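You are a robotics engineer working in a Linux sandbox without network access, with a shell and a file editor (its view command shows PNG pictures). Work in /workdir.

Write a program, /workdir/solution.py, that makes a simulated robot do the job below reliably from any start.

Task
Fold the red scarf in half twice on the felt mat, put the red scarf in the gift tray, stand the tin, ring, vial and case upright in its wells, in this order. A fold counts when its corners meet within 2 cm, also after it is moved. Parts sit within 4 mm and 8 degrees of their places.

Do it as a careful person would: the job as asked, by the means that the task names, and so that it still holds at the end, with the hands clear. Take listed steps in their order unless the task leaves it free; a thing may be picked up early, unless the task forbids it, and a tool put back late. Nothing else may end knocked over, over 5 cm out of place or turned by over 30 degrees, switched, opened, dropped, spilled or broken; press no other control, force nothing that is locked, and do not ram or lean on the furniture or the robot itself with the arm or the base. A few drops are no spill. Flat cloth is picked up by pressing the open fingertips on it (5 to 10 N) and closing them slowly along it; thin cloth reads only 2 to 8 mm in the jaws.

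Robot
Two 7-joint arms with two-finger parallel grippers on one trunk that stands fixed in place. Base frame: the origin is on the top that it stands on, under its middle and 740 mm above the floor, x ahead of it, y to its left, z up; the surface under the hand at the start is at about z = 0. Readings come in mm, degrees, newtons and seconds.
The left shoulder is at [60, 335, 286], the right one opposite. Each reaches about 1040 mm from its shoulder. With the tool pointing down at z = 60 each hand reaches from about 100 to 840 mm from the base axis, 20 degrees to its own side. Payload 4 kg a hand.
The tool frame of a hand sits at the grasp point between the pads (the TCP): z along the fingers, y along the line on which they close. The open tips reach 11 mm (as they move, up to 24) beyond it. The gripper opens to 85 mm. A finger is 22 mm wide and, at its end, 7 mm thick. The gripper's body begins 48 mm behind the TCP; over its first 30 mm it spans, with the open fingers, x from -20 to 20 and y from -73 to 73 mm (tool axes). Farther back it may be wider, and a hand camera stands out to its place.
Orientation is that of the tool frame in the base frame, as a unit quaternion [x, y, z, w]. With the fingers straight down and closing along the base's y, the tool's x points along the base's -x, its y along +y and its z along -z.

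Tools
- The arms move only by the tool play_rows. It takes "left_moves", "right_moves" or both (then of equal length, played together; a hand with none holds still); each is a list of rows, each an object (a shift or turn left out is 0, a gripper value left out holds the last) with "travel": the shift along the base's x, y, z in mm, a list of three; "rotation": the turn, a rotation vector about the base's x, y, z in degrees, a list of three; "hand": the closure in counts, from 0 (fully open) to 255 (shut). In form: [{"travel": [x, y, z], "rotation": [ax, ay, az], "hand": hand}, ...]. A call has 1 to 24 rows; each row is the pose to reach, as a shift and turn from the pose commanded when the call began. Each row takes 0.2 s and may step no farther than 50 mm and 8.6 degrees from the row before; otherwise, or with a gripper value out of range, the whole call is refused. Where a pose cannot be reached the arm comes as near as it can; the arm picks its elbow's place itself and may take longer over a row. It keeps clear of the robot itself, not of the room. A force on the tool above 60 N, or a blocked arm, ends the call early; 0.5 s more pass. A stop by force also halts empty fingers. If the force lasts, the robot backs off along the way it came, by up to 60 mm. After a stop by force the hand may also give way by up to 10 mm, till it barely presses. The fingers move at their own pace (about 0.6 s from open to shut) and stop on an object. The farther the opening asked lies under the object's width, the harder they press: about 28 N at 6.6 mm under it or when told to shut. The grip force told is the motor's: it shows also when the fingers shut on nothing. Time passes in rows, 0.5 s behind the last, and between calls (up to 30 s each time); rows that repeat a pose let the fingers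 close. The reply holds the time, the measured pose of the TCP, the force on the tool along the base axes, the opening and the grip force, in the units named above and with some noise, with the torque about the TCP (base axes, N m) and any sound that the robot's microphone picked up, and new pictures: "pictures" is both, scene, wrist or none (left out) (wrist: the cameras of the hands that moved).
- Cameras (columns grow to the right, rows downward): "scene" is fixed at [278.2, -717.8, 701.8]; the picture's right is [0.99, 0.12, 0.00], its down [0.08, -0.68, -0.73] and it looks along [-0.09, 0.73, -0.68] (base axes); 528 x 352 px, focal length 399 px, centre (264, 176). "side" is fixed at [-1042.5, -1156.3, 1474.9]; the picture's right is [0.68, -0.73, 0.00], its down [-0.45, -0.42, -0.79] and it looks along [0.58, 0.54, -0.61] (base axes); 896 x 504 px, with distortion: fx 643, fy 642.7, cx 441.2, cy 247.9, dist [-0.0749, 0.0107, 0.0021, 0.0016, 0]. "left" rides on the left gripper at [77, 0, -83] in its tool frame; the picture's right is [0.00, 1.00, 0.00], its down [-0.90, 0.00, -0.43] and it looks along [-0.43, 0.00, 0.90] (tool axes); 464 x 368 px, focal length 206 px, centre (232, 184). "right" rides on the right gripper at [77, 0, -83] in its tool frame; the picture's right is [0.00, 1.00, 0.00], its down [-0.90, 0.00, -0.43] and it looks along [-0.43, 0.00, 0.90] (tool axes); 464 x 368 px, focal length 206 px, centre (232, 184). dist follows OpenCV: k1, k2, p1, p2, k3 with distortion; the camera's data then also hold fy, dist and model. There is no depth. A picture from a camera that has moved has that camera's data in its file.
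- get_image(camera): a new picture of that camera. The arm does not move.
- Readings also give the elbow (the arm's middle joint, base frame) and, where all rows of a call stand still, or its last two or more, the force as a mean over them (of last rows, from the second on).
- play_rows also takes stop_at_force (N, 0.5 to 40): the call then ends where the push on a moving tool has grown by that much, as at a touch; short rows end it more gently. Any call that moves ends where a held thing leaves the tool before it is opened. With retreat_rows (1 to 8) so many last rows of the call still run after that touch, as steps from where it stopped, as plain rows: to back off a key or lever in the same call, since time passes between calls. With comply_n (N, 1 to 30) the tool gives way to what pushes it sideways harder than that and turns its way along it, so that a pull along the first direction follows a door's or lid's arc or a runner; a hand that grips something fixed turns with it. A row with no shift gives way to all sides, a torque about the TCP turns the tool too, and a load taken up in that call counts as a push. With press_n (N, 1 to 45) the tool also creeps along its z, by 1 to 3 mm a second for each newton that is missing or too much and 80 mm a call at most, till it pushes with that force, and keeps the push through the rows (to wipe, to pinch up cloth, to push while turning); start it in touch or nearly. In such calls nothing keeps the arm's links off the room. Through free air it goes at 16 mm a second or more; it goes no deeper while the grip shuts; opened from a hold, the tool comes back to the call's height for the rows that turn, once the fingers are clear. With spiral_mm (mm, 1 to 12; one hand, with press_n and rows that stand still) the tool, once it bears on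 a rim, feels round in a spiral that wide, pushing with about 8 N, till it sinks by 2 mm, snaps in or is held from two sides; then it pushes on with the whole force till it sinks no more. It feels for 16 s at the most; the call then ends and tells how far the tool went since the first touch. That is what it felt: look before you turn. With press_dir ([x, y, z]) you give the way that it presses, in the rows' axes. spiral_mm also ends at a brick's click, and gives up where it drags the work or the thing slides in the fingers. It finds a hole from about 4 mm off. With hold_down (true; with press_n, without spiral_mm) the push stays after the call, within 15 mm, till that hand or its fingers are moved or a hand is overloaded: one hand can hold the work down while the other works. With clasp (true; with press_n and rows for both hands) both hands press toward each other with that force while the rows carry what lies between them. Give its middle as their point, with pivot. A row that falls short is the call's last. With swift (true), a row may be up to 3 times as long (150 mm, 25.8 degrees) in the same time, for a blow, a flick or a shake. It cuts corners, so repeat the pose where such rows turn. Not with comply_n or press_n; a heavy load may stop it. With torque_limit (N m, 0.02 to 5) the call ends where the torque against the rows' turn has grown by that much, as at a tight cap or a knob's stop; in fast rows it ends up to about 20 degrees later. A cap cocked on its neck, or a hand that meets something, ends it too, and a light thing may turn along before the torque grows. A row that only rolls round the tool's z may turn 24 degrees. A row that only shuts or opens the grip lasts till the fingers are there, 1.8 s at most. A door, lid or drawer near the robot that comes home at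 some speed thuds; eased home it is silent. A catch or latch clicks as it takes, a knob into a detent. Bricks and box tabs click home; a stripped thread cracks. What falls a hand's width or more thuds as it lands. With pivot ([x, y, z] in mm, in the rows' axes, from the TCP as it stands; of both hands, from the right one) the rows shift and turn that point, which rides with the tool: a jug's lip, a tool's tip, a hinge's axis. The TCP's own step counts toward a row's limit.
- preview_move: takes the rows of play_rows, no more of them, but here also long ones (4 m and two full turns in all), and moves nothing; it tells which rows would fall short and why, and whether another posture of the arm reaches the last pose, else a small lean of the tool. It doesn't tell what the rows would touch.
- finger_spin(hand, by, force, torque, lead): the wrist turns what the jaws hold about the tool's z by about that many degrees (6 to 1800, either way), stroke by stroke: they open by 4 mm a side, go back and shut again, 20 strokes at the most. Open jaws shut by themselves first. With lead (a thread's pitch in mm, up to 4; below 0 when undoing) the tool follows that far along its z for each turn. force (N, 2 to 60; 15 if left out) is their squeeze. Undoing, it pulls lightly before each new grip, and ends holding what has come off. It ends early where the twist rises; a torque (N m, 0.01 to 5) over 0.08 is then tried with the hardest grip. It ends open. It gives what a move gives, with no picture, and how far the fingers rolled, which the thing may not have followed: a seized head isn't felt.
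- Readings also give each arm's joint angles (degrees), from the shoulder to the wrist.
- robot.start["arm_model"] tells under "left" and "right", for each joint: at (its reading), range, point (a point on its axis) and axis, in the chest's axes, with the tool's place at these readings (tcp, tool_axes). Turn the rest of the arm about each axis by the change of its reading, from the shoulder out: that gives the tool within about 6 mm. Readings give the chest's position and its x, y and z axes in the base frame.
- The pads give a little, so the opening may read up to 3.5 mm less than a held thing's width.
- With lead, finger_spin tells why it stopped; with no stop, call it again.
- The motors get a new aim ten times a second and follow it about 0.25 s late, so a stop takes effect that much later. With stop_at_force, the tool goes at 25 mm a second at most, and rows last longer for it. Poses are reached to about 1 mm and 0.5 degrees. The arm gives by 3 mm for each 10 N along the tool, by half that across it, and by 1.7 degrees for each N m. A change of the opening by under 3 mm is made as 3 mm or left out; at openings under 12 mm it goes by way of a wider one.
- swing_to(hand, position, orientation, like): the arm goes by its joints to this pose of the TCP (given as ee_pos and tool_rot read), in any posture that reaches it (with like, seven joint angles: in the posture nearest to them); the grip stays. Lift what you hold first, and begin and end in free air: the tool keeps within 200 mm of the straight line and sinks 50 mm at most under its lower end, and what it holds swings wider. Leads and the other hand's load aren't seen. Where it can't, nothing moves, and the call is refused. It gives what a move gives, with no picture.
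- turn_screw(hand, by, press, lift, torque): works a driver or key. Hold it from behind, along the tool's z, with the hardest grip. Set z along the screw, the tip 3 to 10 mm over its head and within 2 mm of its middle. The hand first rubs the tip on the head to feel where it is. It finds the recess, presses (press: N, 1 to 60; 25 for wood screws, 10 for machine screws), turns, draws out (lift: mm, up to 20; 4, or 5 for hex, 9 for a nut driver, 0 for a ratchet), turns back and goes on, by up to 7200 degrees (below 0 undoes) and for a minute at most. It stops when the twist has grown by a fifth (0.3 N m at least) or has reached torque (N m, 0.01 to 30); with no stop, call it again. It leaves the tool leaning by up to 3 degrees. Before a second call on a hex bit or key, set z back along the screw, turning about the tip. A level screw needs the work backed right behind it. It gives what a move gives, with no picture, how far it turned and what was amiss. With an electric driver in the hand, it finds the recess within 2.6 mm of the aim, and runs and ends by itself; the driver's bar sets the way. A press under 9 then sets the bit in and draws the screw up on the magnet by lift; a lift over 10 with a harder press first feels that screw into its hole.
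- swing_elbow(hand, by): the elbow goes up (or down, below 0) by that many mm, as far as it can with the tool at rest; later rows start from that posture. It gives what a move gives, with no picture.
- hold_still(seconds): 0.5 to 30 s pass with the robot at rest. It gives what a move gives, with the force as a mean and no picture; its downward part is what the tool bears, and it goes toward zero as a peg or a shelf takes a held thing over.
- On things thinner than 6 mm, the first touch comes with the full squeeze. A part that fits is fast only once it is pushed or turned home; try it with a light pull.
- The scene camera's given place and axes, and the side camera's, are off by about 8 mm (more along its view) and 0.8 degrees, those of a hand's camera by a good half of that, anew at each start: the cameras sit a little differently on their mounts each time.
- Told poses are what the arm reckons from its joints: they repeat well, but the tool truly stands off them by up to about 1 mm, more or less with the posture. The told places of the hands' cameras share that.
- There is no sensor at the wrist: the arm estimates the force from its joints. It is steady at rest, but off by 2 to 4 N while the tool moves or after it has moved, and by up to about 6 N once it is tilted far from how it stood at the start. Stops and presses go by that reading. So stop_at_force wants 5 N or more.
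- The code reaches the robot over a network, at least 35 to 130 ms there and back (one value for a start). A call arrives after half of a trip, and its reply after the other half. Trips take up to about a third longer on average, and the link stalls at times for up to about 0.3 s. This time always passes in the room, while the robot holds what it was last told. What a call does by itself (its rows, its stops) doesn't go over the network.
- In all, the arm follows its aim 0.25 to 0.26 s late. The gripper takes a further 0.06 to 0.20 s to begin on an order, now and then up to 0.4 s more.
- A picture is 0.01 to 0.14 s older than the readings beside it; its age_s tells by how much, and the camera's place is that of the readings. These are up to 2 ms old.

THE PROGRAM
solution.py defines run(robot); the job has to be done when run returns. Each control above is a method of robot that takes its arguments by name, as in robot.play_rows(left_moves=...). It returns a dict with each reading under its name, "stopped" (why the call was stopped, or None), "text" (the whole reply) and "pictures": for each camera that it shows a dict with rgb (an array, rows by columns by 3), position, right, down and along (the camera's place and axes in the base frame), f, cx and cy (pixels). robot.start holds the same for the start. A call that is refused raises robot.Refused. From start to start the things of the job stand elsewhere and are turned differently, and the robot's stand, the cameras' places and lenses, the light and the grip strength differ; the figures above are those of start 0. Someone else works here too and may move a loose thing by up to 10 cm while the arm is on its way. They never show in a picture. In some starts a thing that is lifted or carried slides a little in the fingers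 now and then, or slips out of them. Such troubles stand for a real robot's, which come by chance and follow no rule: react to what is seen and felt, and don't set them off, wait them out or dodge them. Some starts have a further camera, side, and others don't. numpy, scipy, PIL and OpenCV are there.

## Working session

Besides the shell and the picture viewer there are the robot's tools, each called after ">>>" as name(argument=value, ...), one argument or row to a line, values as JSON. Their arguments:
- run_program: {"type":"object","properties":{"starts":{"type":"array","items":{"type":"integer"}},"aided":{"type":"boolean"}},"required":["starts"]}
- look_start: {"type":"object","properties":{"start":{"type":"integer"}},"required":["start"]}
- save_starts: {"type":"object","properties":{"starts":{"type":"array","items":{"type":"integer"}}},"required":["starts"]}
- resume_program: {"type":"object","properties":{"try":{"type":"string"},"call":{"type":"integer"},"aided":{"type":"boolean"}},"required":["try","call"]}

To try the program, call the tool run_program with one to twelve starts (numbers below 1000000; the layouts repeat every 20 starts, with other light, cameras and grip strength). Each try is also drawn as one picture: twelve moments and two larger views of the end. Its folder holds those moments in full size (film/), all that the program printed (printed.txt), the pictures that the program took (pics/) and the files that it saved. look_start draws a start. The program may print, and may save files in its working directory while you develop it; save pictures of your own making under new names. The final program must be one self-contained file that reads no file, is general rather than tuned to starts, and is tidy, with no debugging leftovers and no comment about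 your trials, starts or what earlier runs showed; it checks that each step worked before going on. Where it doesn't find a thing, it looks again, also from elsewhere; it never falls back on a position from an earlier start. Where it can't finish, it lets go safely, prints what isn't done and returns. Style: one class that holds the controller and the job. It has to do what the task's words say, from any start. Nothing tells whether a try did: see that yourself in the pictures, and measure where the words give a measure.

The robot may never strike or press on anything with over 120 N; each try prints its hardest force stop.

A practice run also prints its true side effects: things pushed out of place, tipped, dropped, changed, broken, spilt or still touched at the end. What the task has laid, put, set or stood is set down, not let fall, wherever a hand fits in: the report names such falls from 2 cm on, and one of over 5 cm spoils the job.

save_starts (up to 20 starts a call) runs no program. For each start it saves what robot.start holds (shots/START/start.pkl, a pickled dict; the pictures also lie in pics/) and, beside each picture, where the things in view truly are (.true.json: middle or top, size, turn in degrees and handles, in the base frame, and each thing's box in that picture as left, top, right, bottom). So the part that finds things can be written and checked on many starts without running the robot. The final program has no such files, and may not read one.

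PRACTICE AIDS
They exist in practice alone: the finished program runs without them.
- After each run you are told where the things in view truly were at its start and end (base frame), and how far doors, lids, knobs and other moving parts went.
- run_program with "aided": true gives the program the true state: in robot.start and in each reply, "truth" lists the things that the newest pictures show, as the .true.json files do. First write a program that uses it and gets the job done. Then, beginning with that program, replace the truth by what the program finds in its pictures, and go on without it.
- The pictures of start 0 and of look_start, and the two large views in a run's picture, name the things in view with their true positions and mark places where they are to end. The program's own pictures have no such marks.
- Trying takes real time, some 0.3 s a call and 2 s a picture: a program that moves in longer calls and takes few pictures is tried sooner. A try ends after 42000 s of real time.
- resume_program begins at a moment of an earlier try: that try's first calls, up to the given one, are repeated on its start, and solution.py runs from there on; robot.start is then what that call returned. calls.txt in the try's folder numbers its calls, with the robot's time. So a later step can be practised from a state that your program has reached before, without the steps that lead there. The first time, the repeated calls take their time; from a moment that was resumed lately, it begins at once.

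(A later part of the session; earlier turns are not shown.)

```bash
cd /workdir; wc -l dev/p*.py solution.py; cat dev/p3_cloth.py
```

```text
    75 dev/p0_head.py
   187 dev/p1_motion.py
   279 dev/p2_vision.py
   360 dev/p3_cloth.py
   272 dev/p4_parts.py
    11 dev/pin.py
  1163 solution.py
  2347 total
    # ------------------------------------------------------------------ finding the work

    def survey(self):
        """Finds the scarf and the tray, and learns from the scarf's hem how each camera sits on its hand."""
        self.grip(SIDES, 0, 0)
        self.strength = {side: self.now[side + "_grip_force"] for side in SIDES}
        for side in SIDES:
            self.rise(side, 330.0)
        self.grip(SIDES, 85.0)
        for side, sign in SIDES.items():
            if not self.swing(side, *self.leaning(side, [380.0, sign * 270.0, 400.0], 180.0)):
                raise RuntimeError(f"the {side} hand cannot get over the table")
        views = {side: [self.look(side)] for side in SIDES}
        square = self.flat_scarf(views["left"] + views["right"])
        for side, point in (("left", (420, 100)), ("left", (420, 480)), ("right", (420, -100)), ("right", (420, -480))):
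            if square is None:
                views[side] += filter(None, [self.view_from(side, point, 400.0, 180.0)])
                square = self.flat_scarf(views[side][-1:])
        if square is None:
            raise RuntimeError("the flat scarf is not in sight")
        self.scarf = {side: square for side in SIDES}
        self.park("right")
        for side in SIDES:
            self.study_scarf(side, views[side])
            self.park(side)
        self.find_tray(self.mounted(views["right"][0], self.mount["right"]))

    def study_scarf(self, side, views):
        sign = SIDES[side]
        for _ in range(3):
            middle, angle = self.scarf[side][:2], self.scarf[side][2]
            for offset, z, yaw, reach in (((0, 0), 340, 180, 590), ((0, 150), 200, 180 + 90 * sign, 620),
                                          ((110, 160), 140, 180, 660), ((-90, 120), 220, 180 - 90 * sign, 620)):
                point = self.within(side, middle + self.turned([offset[0], sign * offset[1]], angle), 220, reach)
                views = views + list(filter(None, [self.view_from(side, point, z, yaw + angle)]))
            mount, square, error = self.calibrate(views, self.scarf[side])
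            if error < 1.5 and len(views) > 2:
                self.mount[side], self.scarf[side] = mount, square
                return
            views, self.scarf[side] = [], square
        raise RuntimeError("the views of the scarf do not agree")

    def find_tray(self, view=None):
        """Finds the insert from above, then measures its wells from two sides."""
        rough = view and self.find_insert(view)
        for point in ((380, -200), (330, -450), (250, -650), (520, -400)):
            if rough is None:
                view = self.view_from("right", point, 380.0, 180.0)
                rough = view and self.find_insert(view)
        if rough is None:
            raise RuntimeError("the gift tray is not in sight")
        self.insert = rough

    # ------------------------------------------------------------------ handling cloth

    def press(self, rows, force):
        self.rows(rows, press_n=force, press_dir=[0, 0, -1])

    def shut(self, sides):
        """Shuts the jaws on cloth. Jaws that stall on the mat are eased off it until they bite."""
        self.grip(sides, 0)
        for _ in range(4):
            sides = [side for side in sides if self.now[side + "_grip_force"] < 0.7 * self.strength[side]]
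            if sides:
                self.rows({side: [{"travel": [0, 0, 2.0], "hand": 255}] * 4 for side in sides})

    def squeeze(self, sides, start, end, force, rows=1):
        """Changes the opening while the fingertips stay pressed on the mat."""
        self.press({side: [{"hand": self.counts(w), "travel": [0, 0, self.tip(w) - self.tip(start)]}
                           for w in np.linspace(start, end, rows + 1)[1:]] for side in sides}, force)

    def ridge(self, side, outward):
        """How deep the hem is notched between the fingers, as it is where the cloth has risen between them."""
        view = self.look(side)
        along, out = np.meshgrid(np.arange(-36.0, 37.0), np.arange(-5.0, 40.0, 0.5), indexing="ij")
        points = self.pos(side)[:2] + self.turned(np.dstack([out, along]), outward)
        tones = self.sample(view["tones"], self.project(view, np.dstack([points, np.full(out.shape, MAT)])))
        hem, along = np.where((tones[..., 1] > 0.55) & (tones[..., 2] > -0.3), out, -5.0).max(1), along[:, 0]
        beside = np.abs(along) > 20
        return (np.polyval(np.polyfit(along[beside], hem[beside], 1), along) - hem)[np.abs(along) < 8].max()

    def pinch(self, spots, angle):
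        """Presses the open fingertips on at each hand's spot by an edge and closes them on a ridge of cloth."""
        empty = list(spots)
        force = float(np.clip(1.45 * np.mean(list(self.strength.values())), 22, 42))    # more would slow the jaws
        for attempt in range(4):
            landing = MAT + 1.3 + self.tip(SPAN)
            turn = {side: self.tool(angle + 180 + 90 * SIDES[side] + BIAS + 2 * attempt) for side in empty}
            if not self.move({side: [(np.r_[spots[side], landing + above], turn[side]) for above in (20, 0)]
                              for side in empty}, grip=SPAN):
                raise RuntimeError("the fingers cannot get down to the scarf")
            self.press({side: [{}] * 4 for side in empty}, force)
            self.squeeze(empty, SPAN, 15.0, force)
            self.press({side: [{}] * 3 for side in empty}, 8.0)
            risen = [side for side in empty if self.ridge(side, angle + 90 * SIDES[side]) > 2.3 or attempt > 1]
            flat = [side for side in empty if side not in risen]
            if risen:
                self.squeeze(risen, 15.0, 4.5, 8.0)
                self.shut(risen)
            if flat:
                self.squeeze(flat, 15.0, SPAN, 6.0, rows=4)
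            empty = flat + [side for side in risen if self.width(side) < 1.0]
            if not empty:
                return
            self.move({side: [self.pos(side) + 20 * UP] for side in empty})
        raise RuntimeError("the fingers get no hold of the scarf")

    def carry_cloth(self, paths, step):
        """Moves hands that hold cloth. A stop for a lost load counts only if the jaws are empty too."""
        rows = self.spaced(paths, step)
        for _ in range(4):
            arrived = self.follow(rows)
            if min(self.width(side) for side in paths) < 0.25:
                raise RuntimeError("the scarf slipped out of the fingers")
            if arrived:
                return
            side = next(iter(paths))
            passed = int(np.argmin([np.linalg.norm(row[side][0] - self.pos(side)) for row in rows]))
            rows = self.spaced({side: [row[side] for row in rows[passed:]] for side in paths}, 49.0)
        raise RuntimeError("the hands cannot carry the scarf on")

    def cloth_outline(self, view, z):
        """The scarf's outline on the level z."""
        contours = cv2.findContours(self.cloth(view), cv2.RETR_EXTERNAL, cv2.CHAIN_APPROX_NONE)[0]
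        if not contours or len(contours[0]) < 40:
            raise RuntimeError("the scarf is not where it was laid")
        return self.ground(view, contours[0][:, 0].astype(float), z)

    @staticmethod
    def corner(outline, signs):
        """Where the outermost edges meet at the corner that points along these signs of x and y."""
        points = outline * signs
        tip = points[points.sum(1).argmax()]
        return points[np.linalg.norm(points - tip, axis=1) < 25].max(0) * signs

    def fold_once(self):
        """Lifts the scarf by the middles of two opposite edges and lays it down halved. Both hands keep hold."""
        middle, angle = self.scarf["left"][:2], self.scarf["left"][2]
        spots = {side: self.scarf[side][:2] + self.turned([-1.0 * (sign > 0), sign * PINCH], self.scarf[side][2])
                 for side, sign in SIDES.items()}
        for side, sign in SIDES.items():
            if not self.travel(side, np.r_[spots[side], 130.0], self.tool(angle + 180 + 90 * sign)):
                raise RuntimeError("the scarf's edge is out of reach")
        self.pinch(spots, angle)

        def both(waypoints):
            """Poses of the hands for places of the crease's middle; they lean back, about the crease."""
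            paths = {side: [] for side in SIDES}
            for point, z, lean in waypoints:
                turn = Rot.from_rotvec(np.r_[self.heading(angle - 90), 0] * np.radians(lean))
                for side, sign in SIDES.items():
                    place = np.r_[point + self.turned([0, sign * HALF], angle), z - 20] + 20 * turn.apply(UP)
                    paths[side].append((place, turn * self.tool(angle + 180 + 90 * sign)))
            return paths

        hang = middle + self.turned([590.0 - middle[0], np.clip(100.0 - middle[1], -25, 110)], angle)
        self.carry_cloth(both([(middle, 100, 0), (middle, 235, 5), (hang, 235, 20)]), 35.0)
        self.rows({side: [{}] * 5 for side in SIDES})
        back = -self.heading(angle)
        self.carry_cloth(both([(hang + back * run, z, lean) for run, z, lean in
                               ((30, 222, 20), (55, 190, 20), (255, 50, 3), (280, 36, 0))]), 25.0)
        return hang + back * 280, angle

    def fold_again(self, crease, angle):
        """The left hand turns its end of the crease over onto the other one. Gives the open corner, roughly."""
        def at(x, y, z):
            return np.r_[crease + self.turned([x, y], angle), z]

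        self.grip(["right"], 26.0)
        self.move({"right": [at(-5, -HALF, 110)]})
        half = self.turned(self.outline_from(at(150, -100, 240), angle) - crease, -angle)
        far, near = self.corner(half, (1, 1)), self.corner(half, (1, -1))
        shift = np.clip(self.flip_shift(far, near), -25, 25)
        self.travel("right", *self.leaning("right", at(110, -HALF - 300, 240), 180.0))
        path = []
        for bearing, elevation, radius, roll in FLIP:
            out, up = radius * self.heading(elevation)
            rot = (Rot.from_rotvec(np.r_[self.heading(bearing + angle), 0] * np.radians(roll))
                   * self.tool(180.0 + angle + bearing - LEAD * self.heading(bearing)[0]))
            point = at(*(out * self.heading(bearing) + shift * (90 - bearing) / 180), MAT + 0.5 + up)
            path.append((point - 16 * rot.apply(UP), rot))
        self.carry_cloth({"left": path}, 25.0)
        self.rows({"left": [{"hand": self.counts(12), "travel": [*self.turned([-5, 0], angle), 0]}] * 2})
        self.move({"left": [self.pos("left") + 12 * UP]}, step=6.0)     # opening wide down here would push the top layer
        self.grip(["left"], 22.0)
        self.move({"left": [self.pos("left") + 60 * UP]}, step=20.0)
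        return at(*near, 0)[:2]

    def outline_from(self, pos, angle):
        view = self.view_from("right", self.within("right", pos[:2], 250, 660), pos[2], 180.0 + angle)
        if view is None:
            raise RuntimeError("the right hand cannot get over the scarf to look at it")
        return self.cloth_outline(view, MAT + 1)

    def flip_shift(self, far, near):
        """Where the hand has to end so that the far corners come down just past the near ones: lifting draws them in."""
        ahead, aside = near[0] - far[0] + 12, far[1] + near[1]
        return 0.8 * ahead, 0.8 * (aside - ahead)

    def open_edge(self, corner, angle):
        """The open corner of the twice folded scarf, and from there the end of the edge where the creases lie."""
        self.rise("left", 130.0)
        self.travel("left", *self.leaning("left", np.r_[corner + self.turned([-130, 260], angle), 200.0], 270.0 + angle))
        outline = self.turned(self.outline_from(np.r_[corner + self.turned([-110, 20], angle), 160.0], angle), -angle)
        corner = self.corner(outline, (1, -1))
        x, y = (outline - corner).T
        end = x[y < 45].min() + 3
        return self.turned(corner, angle), np.array([end, y[x < end + 40].min()])

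    def raise_edge(self, corner, angle):
        """The left hand takes the two creases and lifts the edge, so that the four corners rise from the mat."""
        def at(x, y, z):
            return np.r_[corner + self.turned([x, y], angle), z]

        def jaws(width, above=0.0):
            return at(end[0] + depth - width / 2, end[1] + 15, MAT + 2.5 + above + self.tip(width))

        scrape = Rot.from_rotvec(np.r_[self.heading(angle - 90), 0] * np.radians(2))        # the outer finger is lower
        for depth in (48.0, 58.0, 68.0):
            corner, end = self.open_edge(corner, angle)
            span, lookout = depth + 14, self.leaning("right", at(40, -30, 180), 110.0 + angle)
            if not (self.travel("right", *lookout, grip=0.0)
                    and self.travel("left", jaws(span, 70), scrape * self.tool(270.0 + angle), grip=span)
                    and self.move({"left": [jaws(span, 15), jaws(span, 1)]}, step=25.0)):
                raise RuntimeError("the hands cannot get at the folded scarf")
            self.press({"left": [{}] * 4}, 8.0)
            self.press({"left": [{"hand": self.counts(w), "travel": (jaws(w) - jaws(span)).tolist()}
                                 for w in np.linspace(span, 7, 8)[1:]]}, 8.0)
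            self.shut(["left"])
            start, outward = self.pos("left"), np.r_[self.heading(225.0 + angle), 0]
            arm = (start - at(0, 0, 0)) @ outward
            path = [(start + (arm + 13 * f) * (self.heading(65 * f) @ [outward, UP]) - arm * outward,
                     self.tool(270.0 + angle + 17 * f, 12 * f)) for f in np.linspace(0, 1, 7)]
            self.move({"left": path[1:]}, step=15.0)
            bare = np.array([at(x, y, MAT) for x in range(-130, -70, 3) for y in range(8, 26, 3)])
            view = self.look("right")
            if self.width("left") > 0.25 and self.red_share(view, bare) < 0.3:
                return view, lookout
            self.move({"left": path[::-1]}, step=15.0)
            self.grip(["left"], 30.0)
        raise RuntimeError("the fingers do not get both creases of the scarf")

    def red_share(self, view, points):
        tones = self.sample(view["tones"], self.project(view, points))
        return np.mean((tones[:, 1] > 0.65) & (tones[:, 2] > -0.25))

    def take_corners(self, view, lookout, angle):
        """The right hand closes on the four raised corners, its lower finger gliding in under them."""
        def jaws(width, above=0.0):
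            lower = np.r_[corner, MAT + 11 + above] + depth * inward + 0.6 * width * aside
            return lower - lean.apply(aside) * width / 2 - rot.apply(UP) * self.tip(width)

        inward, aside = np.r_[self.heading(135.0 + angle), 0], np.r_[self.heading(225.0 + angle), 0]
        lean = Rot.from_rotvec(np.cross(UP, aside) * np.radians(20))
        rot = lean * self.tool(135.0 + angle, 44.0)
        for depth, least in ((34.0, 1.7), (40.0, 1.0), (44.0, 1.0)):        # fewer than four layers read thinner
            outline = self.cloth_outline(view, 14.0)
            corner = outline[np.argmin(outline @ inward[:2])]
            way = [(jaws(66, 70) - 50 * inward, rot), jaws(66, 25) - 25 * inward, jaws(66)]
            if not self.move({"right": way}, step=25.0, grip=66.0):
                raise RuntimeError("the right hand cannot get at the scarf's corners")
            self.rows({"right": [{"hand": self.counts(w), "travel": (jaws(w) - jaws(66)).tolist()}
                                 for w in (56, 46, 36, 26, 16, 6, 0)]})
            if self.width("right") > least:
                return
            self.move({"right": [jaws(20)]}, grip=20.0)
            self.move({"right": [jaws(20) - 45 * inward, jaws(20, 70) - 60 * inward, lookout]}, step=25.0)
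            self.move({"left": [self.pos("left") - 12 * aside + 8 * UP]}, step=8.0)
            self.grip(["right"], 0.0)
            view = self.look("right")
        raise RuntimeError("the fingers get no hold of the scarf's corners")

    def abreast(self, middle, z, bearing, half, roll):
        """Poses of the hands that hold an edge of this bearing. They lean apart, and farther where their reach asks."""
        along, across = np.r_[self.heading(bearing), 0], np.r_[self.heading(bearing - 90), 0]
        poses = {}
        for side, least, most in (("left", 22, 41), ("right", 5, 33)):
            tip = np.r_[middle, z] + SIDES[side] * half * along
            tilts, rolls = np.radians(np.mgrid[least:most, -40:41].reshape(2, -1, 1))
            wrists = tip + (WRIST + self.tip(0)) * (SIDES[side] * np.sin(tilts) * along
                                                    + np.cos(tilts) * (np.sin(rolls) * across + np.cos(rolls) * UP))
            reach = np.linalg.norm(wrists - self.shoulder[side], axis=1)
            room = np.min([np.linalg.norm((wrists - post)[:, :2], axis=1)
                           for post in (self.chest, *self.shoulder.values())], 0)
            cramp = np.max([NEAR - reach, reach - FAR, 200 - room, 0 * reach], 0)
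            best = np.argmin(cramp + ((rolls - np.radians(roll)) ** 2 + tilts ** 2)[:, 0] * 30)
            rot = (Rot.from_rotvec(along * rolls[best]) * Rot.from_rotvec(-SIDES[side] * across * tilts[best])
                   * self.tool(bearing + 45 + 45 * SIDES[side]))
            poses[side] = tip - self.tip(0) * rot.apply(UP), rot
        return poses

    def stow_scarf(self, corner, angle):
        """Both hands lift the folded scarf by its open edge and lay it flat in the bay."""
        def carry(stations, step):
            poses = [self.abreast(middle, z, bearing, half, roll) for middle, z, bearing, roll in stations]
            self.carry_cloth({side: [pose[side] for pose in poses] for side in SIDES}, step)

        self.take_corners(*self.raise_edge(corner, angle), angle)
        left, right = (self.pos(side) + self.tip(0) * self.ori(side).apply(UP) for side in SIDES)
        half, bearing = np.linalg.norm(left - right) / 2 + 2, self.bearing(left - right) % 360
        start = (left + right)[:2] / 2 + 35 * self.heading(bearing - 90)
        carry([((start + (left + right)[:2] / 2) / 2, 115, bearing, 0), (start, HANG, bearing, 0)], 25.0)
        ahead, square = self.heading(self.insert[5]), 90.0 + self.insert[5]
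        bay = self.insert[:2] + self.turned([0, BAY + 2], self.insert[5])
        way = bay + LAY[0][0] * ahead - start
        carry([(start + way * f, HANG, bearing + (square - bearing) * min(1, 1.5 * f), 0)
               for f in np.linspace(0, 1, 9)[1:]], 30.0)
        self.rows({side: [{}] * 4 for side in SIDES})
        carry([(bay + run * ahead, z, square, roll) for run, z, roll in LAY], 18.0)
        self.release(square)
        view = self.view_from("right", self.within("right", bay, 260, 640), 220.0, 180.0)
        x, y = self.in_tray_frame(self.cloth_outline(view, 10.0)).T
        self.report_bay(x, y)
        if np.abs(x).max() > 118 or np.abs(y - BAY).max() > 118:
            raise RuntimeError("the scarf does not lie inside the tray's bay")

    def release(self, square):
        """Lets go of the open edge and combs it down, away from the rest: it would stay standing up."""
        def shifted(point, x, y, z):
            return point + np.r_[self.turned([x, y], self.insert[5]), z]

        for side in SIDES:
            if side == "right":
                self.move({side: [shifted(self.pos(side), -5, -9, 0)]}, step=6.0)
            start, held = self.pos(side), (self.pos(side) + self.tip(0) * self.ori(side).apply(UP)) * (1, 1, 0)
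            self.grip([side], 12, 22)
            self.move({side: [shifted(start, x, 0, z) for x, z in ((-18, 4), (-22, 25), (-10, 60), (20, 110))]}, step=12.0)
        self.park("left")
        self.pat([shifted(held, *place) for place in ((12, 0, 55), (5, -5, 40), (-23, -14, 9), (-23, -14, 60))], square)
        self.smooth(shifted(held, 8, -11, 10), square)

    def fingertips(self, point, rot):
        """The pose of the hand whose shut fingertips end at this point, however it leans."""
        fingers = rot.apply(UP)
        return point - self.tip(0) * fingers + 10 * np.linalg.norm(fingers[:2]) * UP, rot

    def pat(self, stroke, square):
        """Tips the standing corners over with the shut fingertips."""
        _, rot = self.leaning("right", stroke[2] + self.tip(0) * UP, square)
        path = [self.fingertips(point, rot) for point in stroke]
        if not (self.move({"right": path[:1]}, grip=0.0) and self.move({"right": path[1:]}, step=12.0)):
            raise RuntimeError("the fingers cannot lay the scarf's corner down")

    def smooth(self, point, square):
        """Pins the scarf down near its open corner with one fingertip and strokes the corner flat with the other."""
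        _, rot = self.leaning("right", point + self.tip(0) * UP, square, toward=square)
        ahead = np.r_[self.heading(square - 90), 0]
        path = [self.fingertips(point + run * ahead + z * UP, rot) for run, z in ((12, 45), (5, 20), (0, 0))]
        if not (self.move({"right": path[:1]}, grip=0.0) and self.move({"right": path[1:]}, step=8.0)):
            raise RuntimeError("the fingers cannot smooth the scarf's corner")
        self.press({"right": [{}] * 4}, 4.0)
        self.press({"right": [{"hand": self.counts(w),
                               "travel": (rot.apply(UP) * (self.tip(0) - self.tip(w)) - ahead * w / 2).tolist()}
                              for w in np.linspace(0, 40, 7)[1:]]}, 4.0)
        self.move({"right": [self.pos("right") + 50 * UP]}, step=12.0)
        self.rise("right", 130.0)

    def report_bay(self, x, y):
        pass
```

```bash
cd /workdir; cat dev/p4_parts.py
```

```text
    # ------------------------------------------------------------------ handling the parts

    def well(self, name):
        return self.insert[:2] + self.turned([PARTS[name][2], 0], self.insert[5])

    def study_wells(self):
        """Measures the insert from two sides and notes which parts stand in their wells. Gives the views."""
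        for _ in range(3):
            self.rise("right", 130.0)
            above = self.within("right", self.insert[:2] + self.turned([10, 0], self.insert[5]), 240, 640)
            views = [self.view_from("right", above, 130.0, yaw + self.insert[5]) for yaw in (270, 180)]
            if all(views):
                pose, support = self.fit(views, "insert", self.snap(views[0], "insert", self.insert, 12)[0])
                if support > 0.45:
                    self.insert = pose
                    seated = [name for name in PARTS if name in self.handled and self.seated(name, views)]
                    self.done = [step for step in self.done if step not in PARTS] + seated
                    return views
            self.find_tray()
        raise RuntimeError("the wells cannot be made out")

    def seated(self, name, views):
        """Whether a part stands on the floor of its well."""
        home = np.r_[self.well(name), WELL_FLOOR, 0, 0, self.insert[5]]
        pose, support = self.fit(views, name, home, free=(0, 1, 2), reaches=(4, 3, 2))
        self.report(name, home, pose, support)
        return support > 0.6 and np.linalg.norm(pose[:2] - home[:2]) < 3.5 and pose[2] < WELL_FLOOR + HIGH[name]

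    def report(self, *args):
        pass

    def search(self, name, mistaken):
        """Looks at the table round the tray, from one place after the other, until the part seems to show."""
        def fresh(place):
            return all(np.linalg.norm(place - other) > 25 for other in mistaken)

        self.rise("right", 200.0)
        best = LIKELY
        for offset in ((120, -70), (-60, -110), (260, -110), (60, 90), (-200, -80), (330, 60)):
            point = self.within("right", self.insert[:2] + self.turned(offset, self.insert[5]), 320, 600)
            view = np.linalg.norm(point) > 230 and self.view_from(
                "right", point, 330.0, 180.0 + self.bearing(point - self.shoulder["right"][:2]))
            if not view:
                continue
            for other in PARTS:
                if other not in self.done:
                    pose, support = self.find_part(view, other, 0.0, fresh)
                    if support > (best if other == name else SURE[other] + 0.1):
                        self.loose[other], best = pose, support if other == name else best
            if best > SURE[name] + 0.1:
                break
        return name in self.loose

    def holding(self, name, foot, yaw, tilt):
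        """The pose of the hand that holds a part with its foot here: the fingers leave its lowest 10 mm free."""
        rot = self.tool(yaw, tilt)
        c, s = self.heading(abs(tilt))
        return foot + (10.5 + 11 * s + 8 * c) * UP - (self.tip(PARTS[name][0]) - 8) * rot.apply(UP), rot

    def others(self, name):
        """Place, radius and top of the other parts, as far as they are known."""
        feet = {**self.loose, **{other: np.r_[self.well(other), WELL_FLOOR] for other in PARTS if other in self.done}}
        return [(foot[:2], PARTS[other][0] * (0.7 if other == "case" else 0.5), foot[2] + PARTS[other][1])
                for other, foot in feet.items() if other != name]

    def crowding(self, name, pos, rot):
        """How near the open hand comes to the other parts, the tray and the robot's own posts; 0 when clear."""
        half = PARTS[name][0] / 2 + OPEN_BY / 2 + 4
        balls = np.array([[x, s * half, 14, 5] for x in (-7, 7) for s in (-1, 1)]
                         + [[0, s * 55, -62, 24] for s in (-1, 1)] + [[84, s * 12, -86, 16] for s in (-1, 1)], float)
        spots = pos + rot.apply(balls[:, :3])
        posts = self.others(name) + [(self.shoulder["right"][:2], 55, 400), (self.chest[:2], 60, 900)]
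        gaps = [np.maximum(np.linalg.norm(spots[:, :2] - place, axis=1) - radius, spots[:, 2] - top)
                for place, radius, top in posts]
        x, y = self.turned(spots[:, :2] - self.insert[:2], -self.insert[5]).T
        wall = np.abs(np.maximum(np.abs(x) - 107, np.abs(y - 107) - 148)) - 2
        gaps.append(np.maximum(wall, spots[:, 2] - 30))
        return float(np.clip(10 + balls[:, 3] - np.min(gaps, 0), 0, None).sum())

    def goal(self, name, pose):
        """Where a part goes: into its well, or first back to the table if it has come to rest elsewhere in the tray."""
        return self.origin if pose[2] > 0 else np.r_[self.well(name), WELL_FLOOR]

    def plan(self, name, pose):
        """Yaw at the part, yaw at its goal and the tilt kept between them, so that the part stays upright."""
        def awkward(foot, yaw, tilt):
            pos, rot = self.holding(name, foot, yaw, tilt)
            twist = (yaw - self.bearing(self.wrist("right", pos, rot))) % 360
            return 10 * (self.strain("right", pos, rot) + max(0, abs(twist - 180) - 160))

        seat, plans = self.goal(name, pose), []
        for tilt in range(0, 37, 3):
            drop = min((self.insert[5] + a for a in (180, 0)), key=lambda yaw: awkward(seat, yaw, tilt))
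            for yaw in (pose[5] + np.arange(0, 360, 90) if name == "case" else np.arange(0, 360, 15)):
                if all(abs((yaw - other + 180) % 360 - 180) > 20 for other in self.blocked[name]):
                    cost = (tilt + awkward(seat, drop, tilt) + awkward(pose[:3], yaw, tilt)
                            + 3 * self.crowding(name, *self.holding(name, pose[:3], yaw, tilt))
                            + 6 * abs(self.heading(yaw - self.insert[5])[0]) + 0.01 * abs(yaw % 360 - 200))
                    plans.append((cost, yaw, drop, tilt))
        if not plans:
            raise RuntimeError(f"the hand cannot get at the {name}")
        return min(plans)[1:]

    def approach(self, name):
        """Comes down over a part, look by look, following it if it is moved. Gives the grasp that fits, or None."""
        mistaken, plan, planned, level = [], None, None, 0
        for _ in range(24):
            if name not in self.loose and not self.search(name, mistaken):
                return None
            pose = self.loose[name]
            if plan is None or np.linalg.norm(pose[:2] - planned[:2]) > 8:
                plan, planned, level = self.plan(name, pose), pose, 0
            yaw, drop, tilt = plan
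            yaw += (pose[5] - planned[5] + 45) % 90 - 45
            pos, rot = self.holding(name, pose[:3], yaw, tilt)
            if level == len(HOVERS):
                return pose, yaw, drop, tilt
            self.rise("right", pos[2] + HOVERS[level])
            if not self.travel("right", pos + HOVERS[level] * UP, rot, grip=PARTS[name][0] + OPEN_BY):
                self.blocked[name].append(yaw)
                plan = None
                continue
            seen, support = self.find_part(self.look("right"), name, pose[2],
                                           lambda place: np.linalg.norm(place - pose[:2]) < 130)
            self.report(name, pose, seen, support)
            if support < SURE[name] - 0.15 * (pose[2] > 0):
                if level == 0:
                    mistaken.append(pose[:2])
                del self.loose[name]
                plan, self.blocked[name] = None, []
                continue
            self.loose[name] = seen
            level += np.linalg.norm(seen[:2] - pose[:2]) < (8 if level == 0 else 2.5)
        return None

    def holds(self, name):
        return abs(self.width("right") - PARTS[name][0] + 1.5) < 3.5 and self.now["right_grip_force"] > 3

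    def in_hand(self, name, foot, turn):
        """Measures how far the held part has slid down. Gives its foot in the tool's frame; None if gone or askew."""
        view, rot = self.look("right"), self.ori("right")
        if not self.holds(name):
            return None
        expected = np.r_[self.pos("right") + rot.apply(foot), 0, 0, self.bearing(rot.apply([0, 1, 0])) + turn]
        pose, support = max((self.fit([view], name, expected - [0, 0, slid, 0, 0, 0], free=(2,))
                             for slid in (0, 4, 8, 12)), key=lambda found: found[1])
        self.report(name, expected, pose, support)
        return rot.inv().apply(pose[:3] - self.pos("right")) if support > 0.3 else None

    def set_down(self):
        """Lowers the hand until what it holds, or a finger, bears on something, and lets go."""
        if self.now["right_grip_force"] > 1.5 and self.width("right") > 10:
            self.move({"right": [np.r_[self.pos("right")[:2], 22.0]]}, step=4.0, stop_at_force=6.0)
        self.grip(["right"], self.width("right") + 7)
        self.move({"right": [self.pos("right") + 30 * UP]}, step=10.0)

    def pick(self, name, pose, yaw, tilt):
        """Grips a part and lifts it. Gives its foot in the tool's frame, or None."""
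        width = PARTS[name][0]
        pos, rot = self.holding(name, pose[:3], yaw, tilt)
        self.move({"right": [(pos + (HOVERS[-1] - 4) * UP, rot)]})
        if not self.move({"right": [(pos, rot)]}, step=6.0, stop_at_force=8.0):
            self.blocked[name].append(yaw)
        else:
            self.grip(["right"], width - 1.3 - 112 / self.strength["right"])     # about 18 N: the case is brittle
            if self.holds(name):
                foot = self.ori("right").inv().apply(pose[:3] - self.pos("right")) * (1, 0, 1)
                self.move({"right": [pos + CARRY * UP]}, step=12.0)
                held = self.in_hand(name, foot, 0.0)
                if held is not None and np.linalg.norm(held - foot) < 4:
                    return foot
                self.set_down()
        self.grip(["right"], width + OPEN_BY)
        return None

    def carry(self, name, foot, place, rot):
        """Takes the held part over a place, as low as the things on its way allow. Tells whether it arrives."""
        way = np.array([pos[:2] for pos, _ in self.orbit("right", np.r_[place, CARRY] - rot.apply(foot), rot, 20.0)])
        tops = [top for at, radius, top in self.others(name)
                if np.linalg.norm(way - at, axis=1).min() < radius + 0.7 * PARTS[name][0] + 20]
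        tops += [height for other, (_, height, _) in PARTS.items() if other not in (name, *self.done, *self.loose)]
        goal = np.r_[place, max([CARRY] + [top + 12 for top in tops])] - rot.apply(foot)
        self.rise("right", goal[2])
        return self.move({"right": self.orbit("right", goal, rot, 20.0)}) and self.holds(name)

    def seat(self, name, foot, rot):
        """Sets the part that is held over its well into it, and lets go."""
        def hand(z):
            return np.r_[self.well(name), z] - rot.apply(foot), rot

        self.move({"right": [hand(INSERT_TOP + 20)]}, step=12.0)
        held = self.in_hand(name, foot, 0.0)
        if held is not None and np.linalg.norm(held - foot) > 3:
            foot = held
        if self.holds(name):
            self.move({"right": [hand(INSERT_TOP + 6)]}, step=12.0)
            self.move({"right": [hand(WELL_FLOOR - 1.5)]}, step=2.0, stop_at_force=6.0)
        if self.holds(name) and self.pos("right")[2] > hand(WELL_FLOOR + 2.5)[0][2]:
            self.rows({"right": [{}] * 3}, press_n=10.0, press_dir=[0, 0, -1], spiral_mm=4.0)
        clear = np.r_[self.turned([0, max(0.0, PARTS[name][0] - 32) / 9], self.insert[5]), 0.5]     # of the tray's wall
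        self.rows({"right": [{"hand": self.counts(PARTS[name][0] + 5), "travel": clear.tolist()}] * 3})
        self.move({"right": [self.pos("right") + 36 * UP]}, step=9.0)

    def stand(self, name, views):
        """One try at standing a part in its well."""
        if name in self.handled:
            pose, support = max((self.find_part(view, name, INSERT_TOP - 2, lambda place: True) for view in views),
                                key=lambda found: found[1])
            if support > SURE[name] - 0.15:
                self.loose[name] = pose
        grasp = self.approach(name)
        if grasp is None:
            raise RuntimeError(f"the {name} is not in sight")
        pose, yaw, drop, tilt = grasp
        foot = self.pick(name, pose, yaw, tilt)
        if foot is None:
            return
        goal, rot = self.goal(name, pose), self.tool(drop, tilt)
        self.handled.add(name)
        self.blocked[name] = []
        del self.loose[name]
        if pose[2] == 0:
            self.origin = pose[:3]
        if self.carry(name, foot, goal[:2], rot) and pose[2] == 0:
            self.seat(name, foot, rot)
        else:
            self.loose[name] = np.r_[(self.pos("right") + self.ori("right").apply(foot))[:2], 0, 0, 0, drop]
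            self.set_down()

    def stand_parts(self):
        for _ in range(14):
            views = self.study_wells()
            waiting = [name for name in PARTS if name not in self.done]
            if not waiting:
                return
            self.stand(waiting[0], views)
        raise RuntimeError("the parts do not stay in their wells")

    # ------------------------------------------------------------------ the job

    def let_go(self):
        """Sets down whatever a hand still holds, opens the jaws and lifts the hands."""
        for side in SIDES:
            try:
                if self.now[side + "_grip_force"] > 5 and self.width(side) > 0.25:
                    self.move({side: [np.r_[self.pos(side)[:2], 30.0]]}, step=10.0, stop_at_force=8.0)
                self.grip([side], min(85.0, self.width(side) + 25))
                self.rise(side, 200.0)
            except self.robot.Refused as refusal:
                print(f"The {side} hand could not be cleared: {refusal}")

    def work(self):
        try:
            self.survey()
            crease, angle = self.fold_once()
            self.done.append("first fold")
            corner = self.fold_again(crease, angle)
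            self.done.append("second fold")
            self.stow_scarf(corner, angle)
            self.done.append("scarf in the tray")
            self.stand_parts()
            self.rise("right", 220.0)
            print("The scarf lies folded in the tray and the four parts stand in their wells.")
        except (RuntimeError, self.robot.Refused) as trouble:
            self.let_go()
            missing = [step for step in ("first fold", "second fold", "scarf in the tray", *PARTS)
                       if step not in self.done]
            print(f"Stopped: {trouble}. Not done: {', '.join(missing)}.")


def run(robot):
    Job(robot).work()
```

```bash
cd /workdir; cat dev/p0_head.py dev/p1_motion.py
```

```text
"""Fold the red scarf twice, lay it in the gift tray and stand four parts in the tray's wells.

Lengths are in mm, angles in degrees, forces in newtons, all in the base frame unless said otherwise.
A hand's yaw is 0 with its camera toward -x and its jaws closing along y; its tilt leans it toward its camera.
The pose of a thing is (x, y, z of its foot, roll, pitch, yaw).
"""
import cv2
import numpy as np
from scipy.ndimage import map_coordinates, maximum_filter
from scipy.optimize import least_squares
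from scipy.spatial.transform import Rotation as Rot

SIDES = {"left": 1, "right": -1}
UP = np.array([0.0, 0.0, 1.0])
DOWN = Rot.from_quat([0, 1, 0, 0])
WRIST = 309.0                   # from the TCP back to the wrist's centre
NEAR, FAR = 258.0, 712.0        # distances of the wrist from the shoulder at which the arm works well

SCARF, MAT = 360.0, 3.5         # side of the scarf, height at which it lies
PINCH, HALF = 164.5, 162.0      # from the scarf's middle to each hand when it pinches, and when it carries
FLIP = (    # the second fold's arc about the middle of the first crease: bearing, elevation, radius, roll of the hand
    (89, 15, 163, 1), (85, 27, 163, 4), (76, 38, 165, 12), (62, 44, 167, 24), (42, 45, 172, 39), (20, 44, 180, 49),
    (0, 43, 187, 52), (-17, 42, 191, 42), (-32, 38, 194, 34), (-45, 34, 195, 24), (-55, 28, 194, 17),
    (-64, 22, 188, 12), (-73, 17, 177, 8), (-90, 7, 163, 0))
LEAD = 25.0                     # the hand turns this far ahead of that arc, so that the inner layer comes along
SPAN, BIAS = 32.0, 5.0          # opening of the jaws for that pinch, and their turn against the edge
HANG = 200.0                    # height of the fingertips when the folded scarf hangs from them
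LAY = ((83, 185, 0), (76, 150, 0), (38, 111, -5), (-16, 52, -12), (-40, 15, -15))     # across the bay: run, height, roll
INSERT_TOP, WELL_FLOOR = 16.0, 8.0
BAY = 147.0                     # from the row of wells to the middle of the tray's free bay
PARTS = {                       # width, height, place of the well along the row; in the order of the task
    "tin": (50.0, 25.0, 74.0),
    "ring": (32.0, 26.0, 16.5),
    "vial": (23.0, 42.0, -27.5),
    "case": (44.0, 29.0, -77.0),
}
OPEN_BY = 16.0                  # the jaws come down this much wider than the part
HOVERS = (110.0, 55.0)          # heights over the grasp from which a part is looked at
CARRY = 44.0                    # least height of a carried part's foot

# Pictures are read in three tones: log brightness, log red over green and log blue over green.
LIGHT, RED, BLUE = np.eye(3)
FELT = 0.11 * RED - 0.07 * BLUE         # the mat's colour, to which all pictures are balanced
CUES = {    # the tone in which a part stands out, that patch's size and height, and its ranges of red and blue
    "tin": (RED + BLUE, 20.0, 25.0, (0.04, 0.65), (-0.14, 0.22)),
    "ring": (-LIGHT, 9.0, 26.0, (0.11, 1.2), (-1.3, -0.08)),
    "vial": (-RED - 0.5 * BLUE, 8.0, 24.0, (-1.0, 0.15), (-1.5, -0.2)),
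    "case": (BLUE - RED, 24.0, 22.0, (-0.8, -0.04), (0.15, 1.2)),
}
LIKELY = 0.42                   # share of a part's edges that must show from afar, to go and look closer
SURE = {"tin": 0.45, "ring": 0.7, "vial": 0.48, "case": 0.62}       # the share that must show from close by
HIGH = {"tin": 3.2, "ring": 6.5, "vial": 4.0, "case": 3.2}          # a part that seems this high sits on the well's rim


class Job:
    """Controller and job. A step that cannot be done raises RuntimeError, which work() reports."""

    def __init__(self, robot):
        self.robot = robot
        self.now = robot.start
        self.model = {s: {k: np.array(v, float) for k, v in robot.start["arm_model"][s].items()} for s in SIDES}
        self.chest = np.array(robot.start["chest position"], float)
        self.chest_axes = np.array(robot.start["chest axes"], float).T
        self.shoulder = {s: self.chest + self.chest_axes @ (self.model[s]["point"][0] * (1, 1, 0)) for s in SIDES}
        self.mount = {s: np.zeros(6) for s in SIDES}
        self.cast = {}
        self.strength = {}
        self.scarf = {}
        self.insert = None
        self.loose = {}
        self.blocked = {name: [] for name in PARTS}
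        self.handled = set()
        self.origin = None
        self.done = []

    # ------------------------------------------------------------------ readings and kinematics

    def call(self, name, **args):
        self.now = getattr(self.robot, name)(**args)
        return self.now

    def pos(self, side):
        return np.array(self.now[side + "_ee_pos"], float)

    def ori(self, side):
        return Rot.from_quat(self.now[side + "_tool_rot"])

    def width(self, side):
        return float(self.now[side + "_width"])

    @staticmethod
    def tool(yaw, tilt=0.0):
        return Rot.from_euler("z", yaw, degrees=True) * DOWN * Rot.from_euler("y", -tilt, degrees=True)

    @staticmethod
    def counts(width):
        return int(round(np.clip(255 * (1 - width / 85.0), 0, 255)))

    @staticmethod
    def tip(width):
        """How far the fingertips reach beyond the TCP at this opening."""
        return 24.0 - 13.0 * (width / 85.0) ** 2

    def wrist(self, side, pos, rot):
        """The wrist's centre, seen from the shoulder."""
        return pos - WRIST * rot.apply(UP) - self.shoulder[side]

    def strain(self, side, pos, rot):
        """How far the wrist would be outside the room in which the arm works well."""
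        reach = self.wrist(side, pos, rot)
        distance = np.linalg.norm(reach)
        return max(0.0, NEAR - distance, distance - FAR, 190.0 - np.linalg.norm(reach[:2]))

    def leaning(self, side, pos, yaw, toward=None):
        """The pose at pos that leans no more than its reach asks, along the arm or along the bearing given."""
        pos = np.array(pos, float)
        toward = self.bearing(pos - self.shoulder[side]) if toward is None else toward
        hinge = np.r_[self.heading(toward + 90), 0]
        turns = [Rot.from_rotvec(hinge * np.radians(lean)) * self.tool(yaw) for lean in sorted(range(-36, 37), key=abs)]
        return pos, min(turns, key=lambda rot: self.strain(side, pos, rot))

    def within(self, side, point, least, most):
        """The point, shifted along the arm until it lies between these distances from the shoulder."""
        out = point - self.shoulder[side][:2]
        return point + out * (np.clip(np.linalg.norm(out), least, most) / np.linalg.norm(out) - 1)

    def chain(self, side, joints):
        """TCP, tool axes, and a point and the axis of each joint."""
        model = self.model[side]
        turn, shift = self.chest_axes, self.chest
        points, axes = np.empty((7, 3)), np.empty((7, 3))
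        steps = Rot.from_rotvec(model["axis"] * np.radians(joints - model["at"])[:, None]).as_matrix()
        for i in range(7):
            points[i] = turn @ model["point"][i] + shift
            axes[i] = turn @ model["axis"][i]
            turn = turn @ steps[i]
            shift = points[i] - turn @ model["point"][i]
        return turn @ model["tcp"] + shift, turn @ model["tool_axes"].T, points, axes

    def posture(self, side, pos, rot):
        """Joint angles that reach a pose with the elbow up, or None."""
        model, goal = self.model[side], rot.as_matrix()
        low, high = model["range"].T + np.array([[1.5], [-1.5]])
        joints = np.array([self.bearing(self.wrist(side, pos, rot)) * np.sign(model["axis"][0][2]), 25, 0, 100, 0, 55, 0])
        _, facing, _, axes = self.chain(side, joints)
        twist = Rot.from_matrix(goal @ facing.T).as_quat()
        joints[6] = (np.degrees(2 * np.arctan2(twist[:3] @ axes[6], twist[3])) + 180) % 360 - 180
        for step in range(60):
            joints = np.clip(joints, low, high)
            tcp, facing, points, axes = self.chain(side, joints)
            error = np.r_[(pos - tcp) / 300.0, Rot.from_matrix(goal @ facing.T).as_rotvec()]
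            if step > 5 and np.abs(error).max() < 2e-3:
                return joints
            jacobian = np.vstack([np.cross(axes, tcp - points).T / 300.0, axes.T])
            inverse = jacobian.T @ np.linalg.inv(jacobian @ jacobian.T + 2e-3 * np.eye(6))
            upright = -0.3 * np.radians(joints) * (np.arange(7) == 2) * (step < 25)
            change = inverse @ error + upright - inverse @ (jacobian @ upright)
            joints = joints + np.degrees(change * min(1.0, 0.4 / max(np.abs(change).max(), 1e-9)))
        return None

    def stance(self, side, pos, rot):
        """A pose as the wrist's radius and bearing about the shoulder, height, unwrapped yaw and the hand's lean."""
        reach = self.wrist(side, pos, rot)
        _, _, z, w = (DOWN.inv() * rot).as_quat()
        bearing = self.bearing(reach)
        yaw = bearing + (-np.degrees(2 * np.arctan2(z, w)) - bearing) % 360
        lean = np.degrees((self.tool(yaw).inv() * rot).as_rotvec())
        return np.r_[np.linalg.norm(reach[:2]), bearing, pos[2], yaw, lean[:2]]

    def from_stance(self, side, stance):
        radius, bearing, z, yaw = stance[:4]
        rot = self.tool(yaw) * Rot.from_rotvec(np.radians(np.r_[stance[4:], 0]))
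        return np.r_[self.shoulder[side][:2] + radius * self.heading(bearing) + WRIST * rot.apply(UP)[:2], z], rot

    # ------------------------------------------------------------------ moving

    def rows(self, rows, **options):
        return self.call("play_rows", **{side + "_moves": r for side, r in rows.items()}, **options)

    def grip(self, sides, *widths):
        self.rows({side: [{"hand": self.counts(w)} for w in widths] for side in sides})

    def spaced(self, paths, step):
        """Rows of poses through the waypoints of each hand; a waypoint is a position or (position, rotation)."""
        last = {side: (self.pos(side), self.ori(side)) for side in paths}
        rows = []
        for waypoints in zip(*paths.values()):
            goal = {s: w if isinstance(w, tuple) else (w, last[s][1]) for s, w in zip(paths, waypoints)}
            legs = {s: (goal[s][0] - last[s][0], (goal[s][1] * last[s][1].inv()).as_rotvec()) for s in paths}
            count = max(1, *(int(np.ceil(max(np.linalg.norm(shift) / step, np.degrees(np.linalg.norm(turn)) / 8.0)))
                             for shift, turn in legs.values()))
            rows += [{s: (last[s][0] + f * shift, Rot.from_rotvec(f * turn) * last[s][1])
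                      for s, (shift, turn) in legs.items()} for f in np.arange(1, count + 1) / count]
            last = goal
        return rows

    def near(self, side, pos, rot, distance=6.0):
        return (np.linalg.norm(self.pos(side) - pos) < distance
                and np.degrees((rot * self.ori(side).inv()).magnitude()) < distance / 2)

    def follow(self, rows, grip=None, **options):
        """Plays rows of poses; tells whether the hands got through them."""
        hand = {} if grip is None else {"hand": self.counts(grip)}
        while rows:
            batch, rows = rows[:24], rows[24:]
            moves = {}
            for side in batch[0]:
                here, back = self.pos(side), self.ori(side).inv()
                moves[side] = [{"travel": (row[side][0] - here).tolist(),
                                "rotation": np.degrees((row[side][1] * back).as_rotvec()).tolist(), **hand}
                               for row in batch]
            if self.rows(moves, **options)["stopped"] or not all(self.near(s, *p, 8.0) for s, p in batch[-1].items()):
                return False
            rows = rows and self.spaced({side: [row[side] for row in rows] for side in rows[0]}, 49.0)
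        return True

    def move(self, paths, step=45.0, **options):
        return self.follow(self.spaced(paths, step), **options)

    def swing(self, side, pos, rot):
        """Goes by the joints, to an elbow-up posture where there is one."""
        like = self.posture(side, pos, rot)
        try:
            self.call("swing_to", hand=side, position=pos.tolist(), orientation=rot.as_quat().tolist(),
                      **({} if like is None else {"like": like.tolist()}))
        except self.robot.Refused:
            return False
        return self.near(side, pos, rot)

    def orbit(self, side, pos, rot, step=40.0):
        """Poses round the shoulder, the way that keeps the wrist within its reach and its range of turn."""
        start, end = self.stance(side, self.pos(side), self.ori(side)), self.stance(side, pos, rot)
        span = end - start
        length = np.linalg.norm([span[0], np.radians(span[1]) * max(start[0], end[0]), span[2]])
        count = int(max(length / step, np.linalg.norm(span[3:]) / 7.5)) + 1
        return [self.from_stance(side, start + span * (k + 1) / count) for k in range(count)]

    def travel(self, side, pos, rot, **options):
        """Takes an empty hand through free air."""
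        if self.move({side: self.orbit(side, pos, rot)}, step=48.0, **options):
            return True
        self.rise(side, 200.0)
        return (self.swing(side, np.r_[pos[:2], max(pos[2], 160.0)], rot)
                and self.move({side: [(pos, rot)]}, **options))

    def rise(self, side, z, **options):
        if self.pos(side)[2] < z - 3:
            self.move({side: [np.r_[self.pos(side)[:2], z]]}, **options)

    def view_from(self, side, point, z, yaw):
        """A view from a pose in free air, or None where the hand does not get there."""
        if self.travel(side, *self.leaning(side, np.r_[point, z], yaw), grip=85.0):
            return self.look(side)
        return None

    def park(self, side):
        """Takes a hand up and over to its own side of the scarf."""
        sign = SIDES[side]
        aside = sign * max(335.0, sign * self.scarf[side][1] + 200.0)
        if not self.travel(side, *self.leaning(side, [350.0, aside, 360.0], 180.0), grip=85.0):
            raise RuntimeError(f"the {side} hand cannot get out of the way")
```

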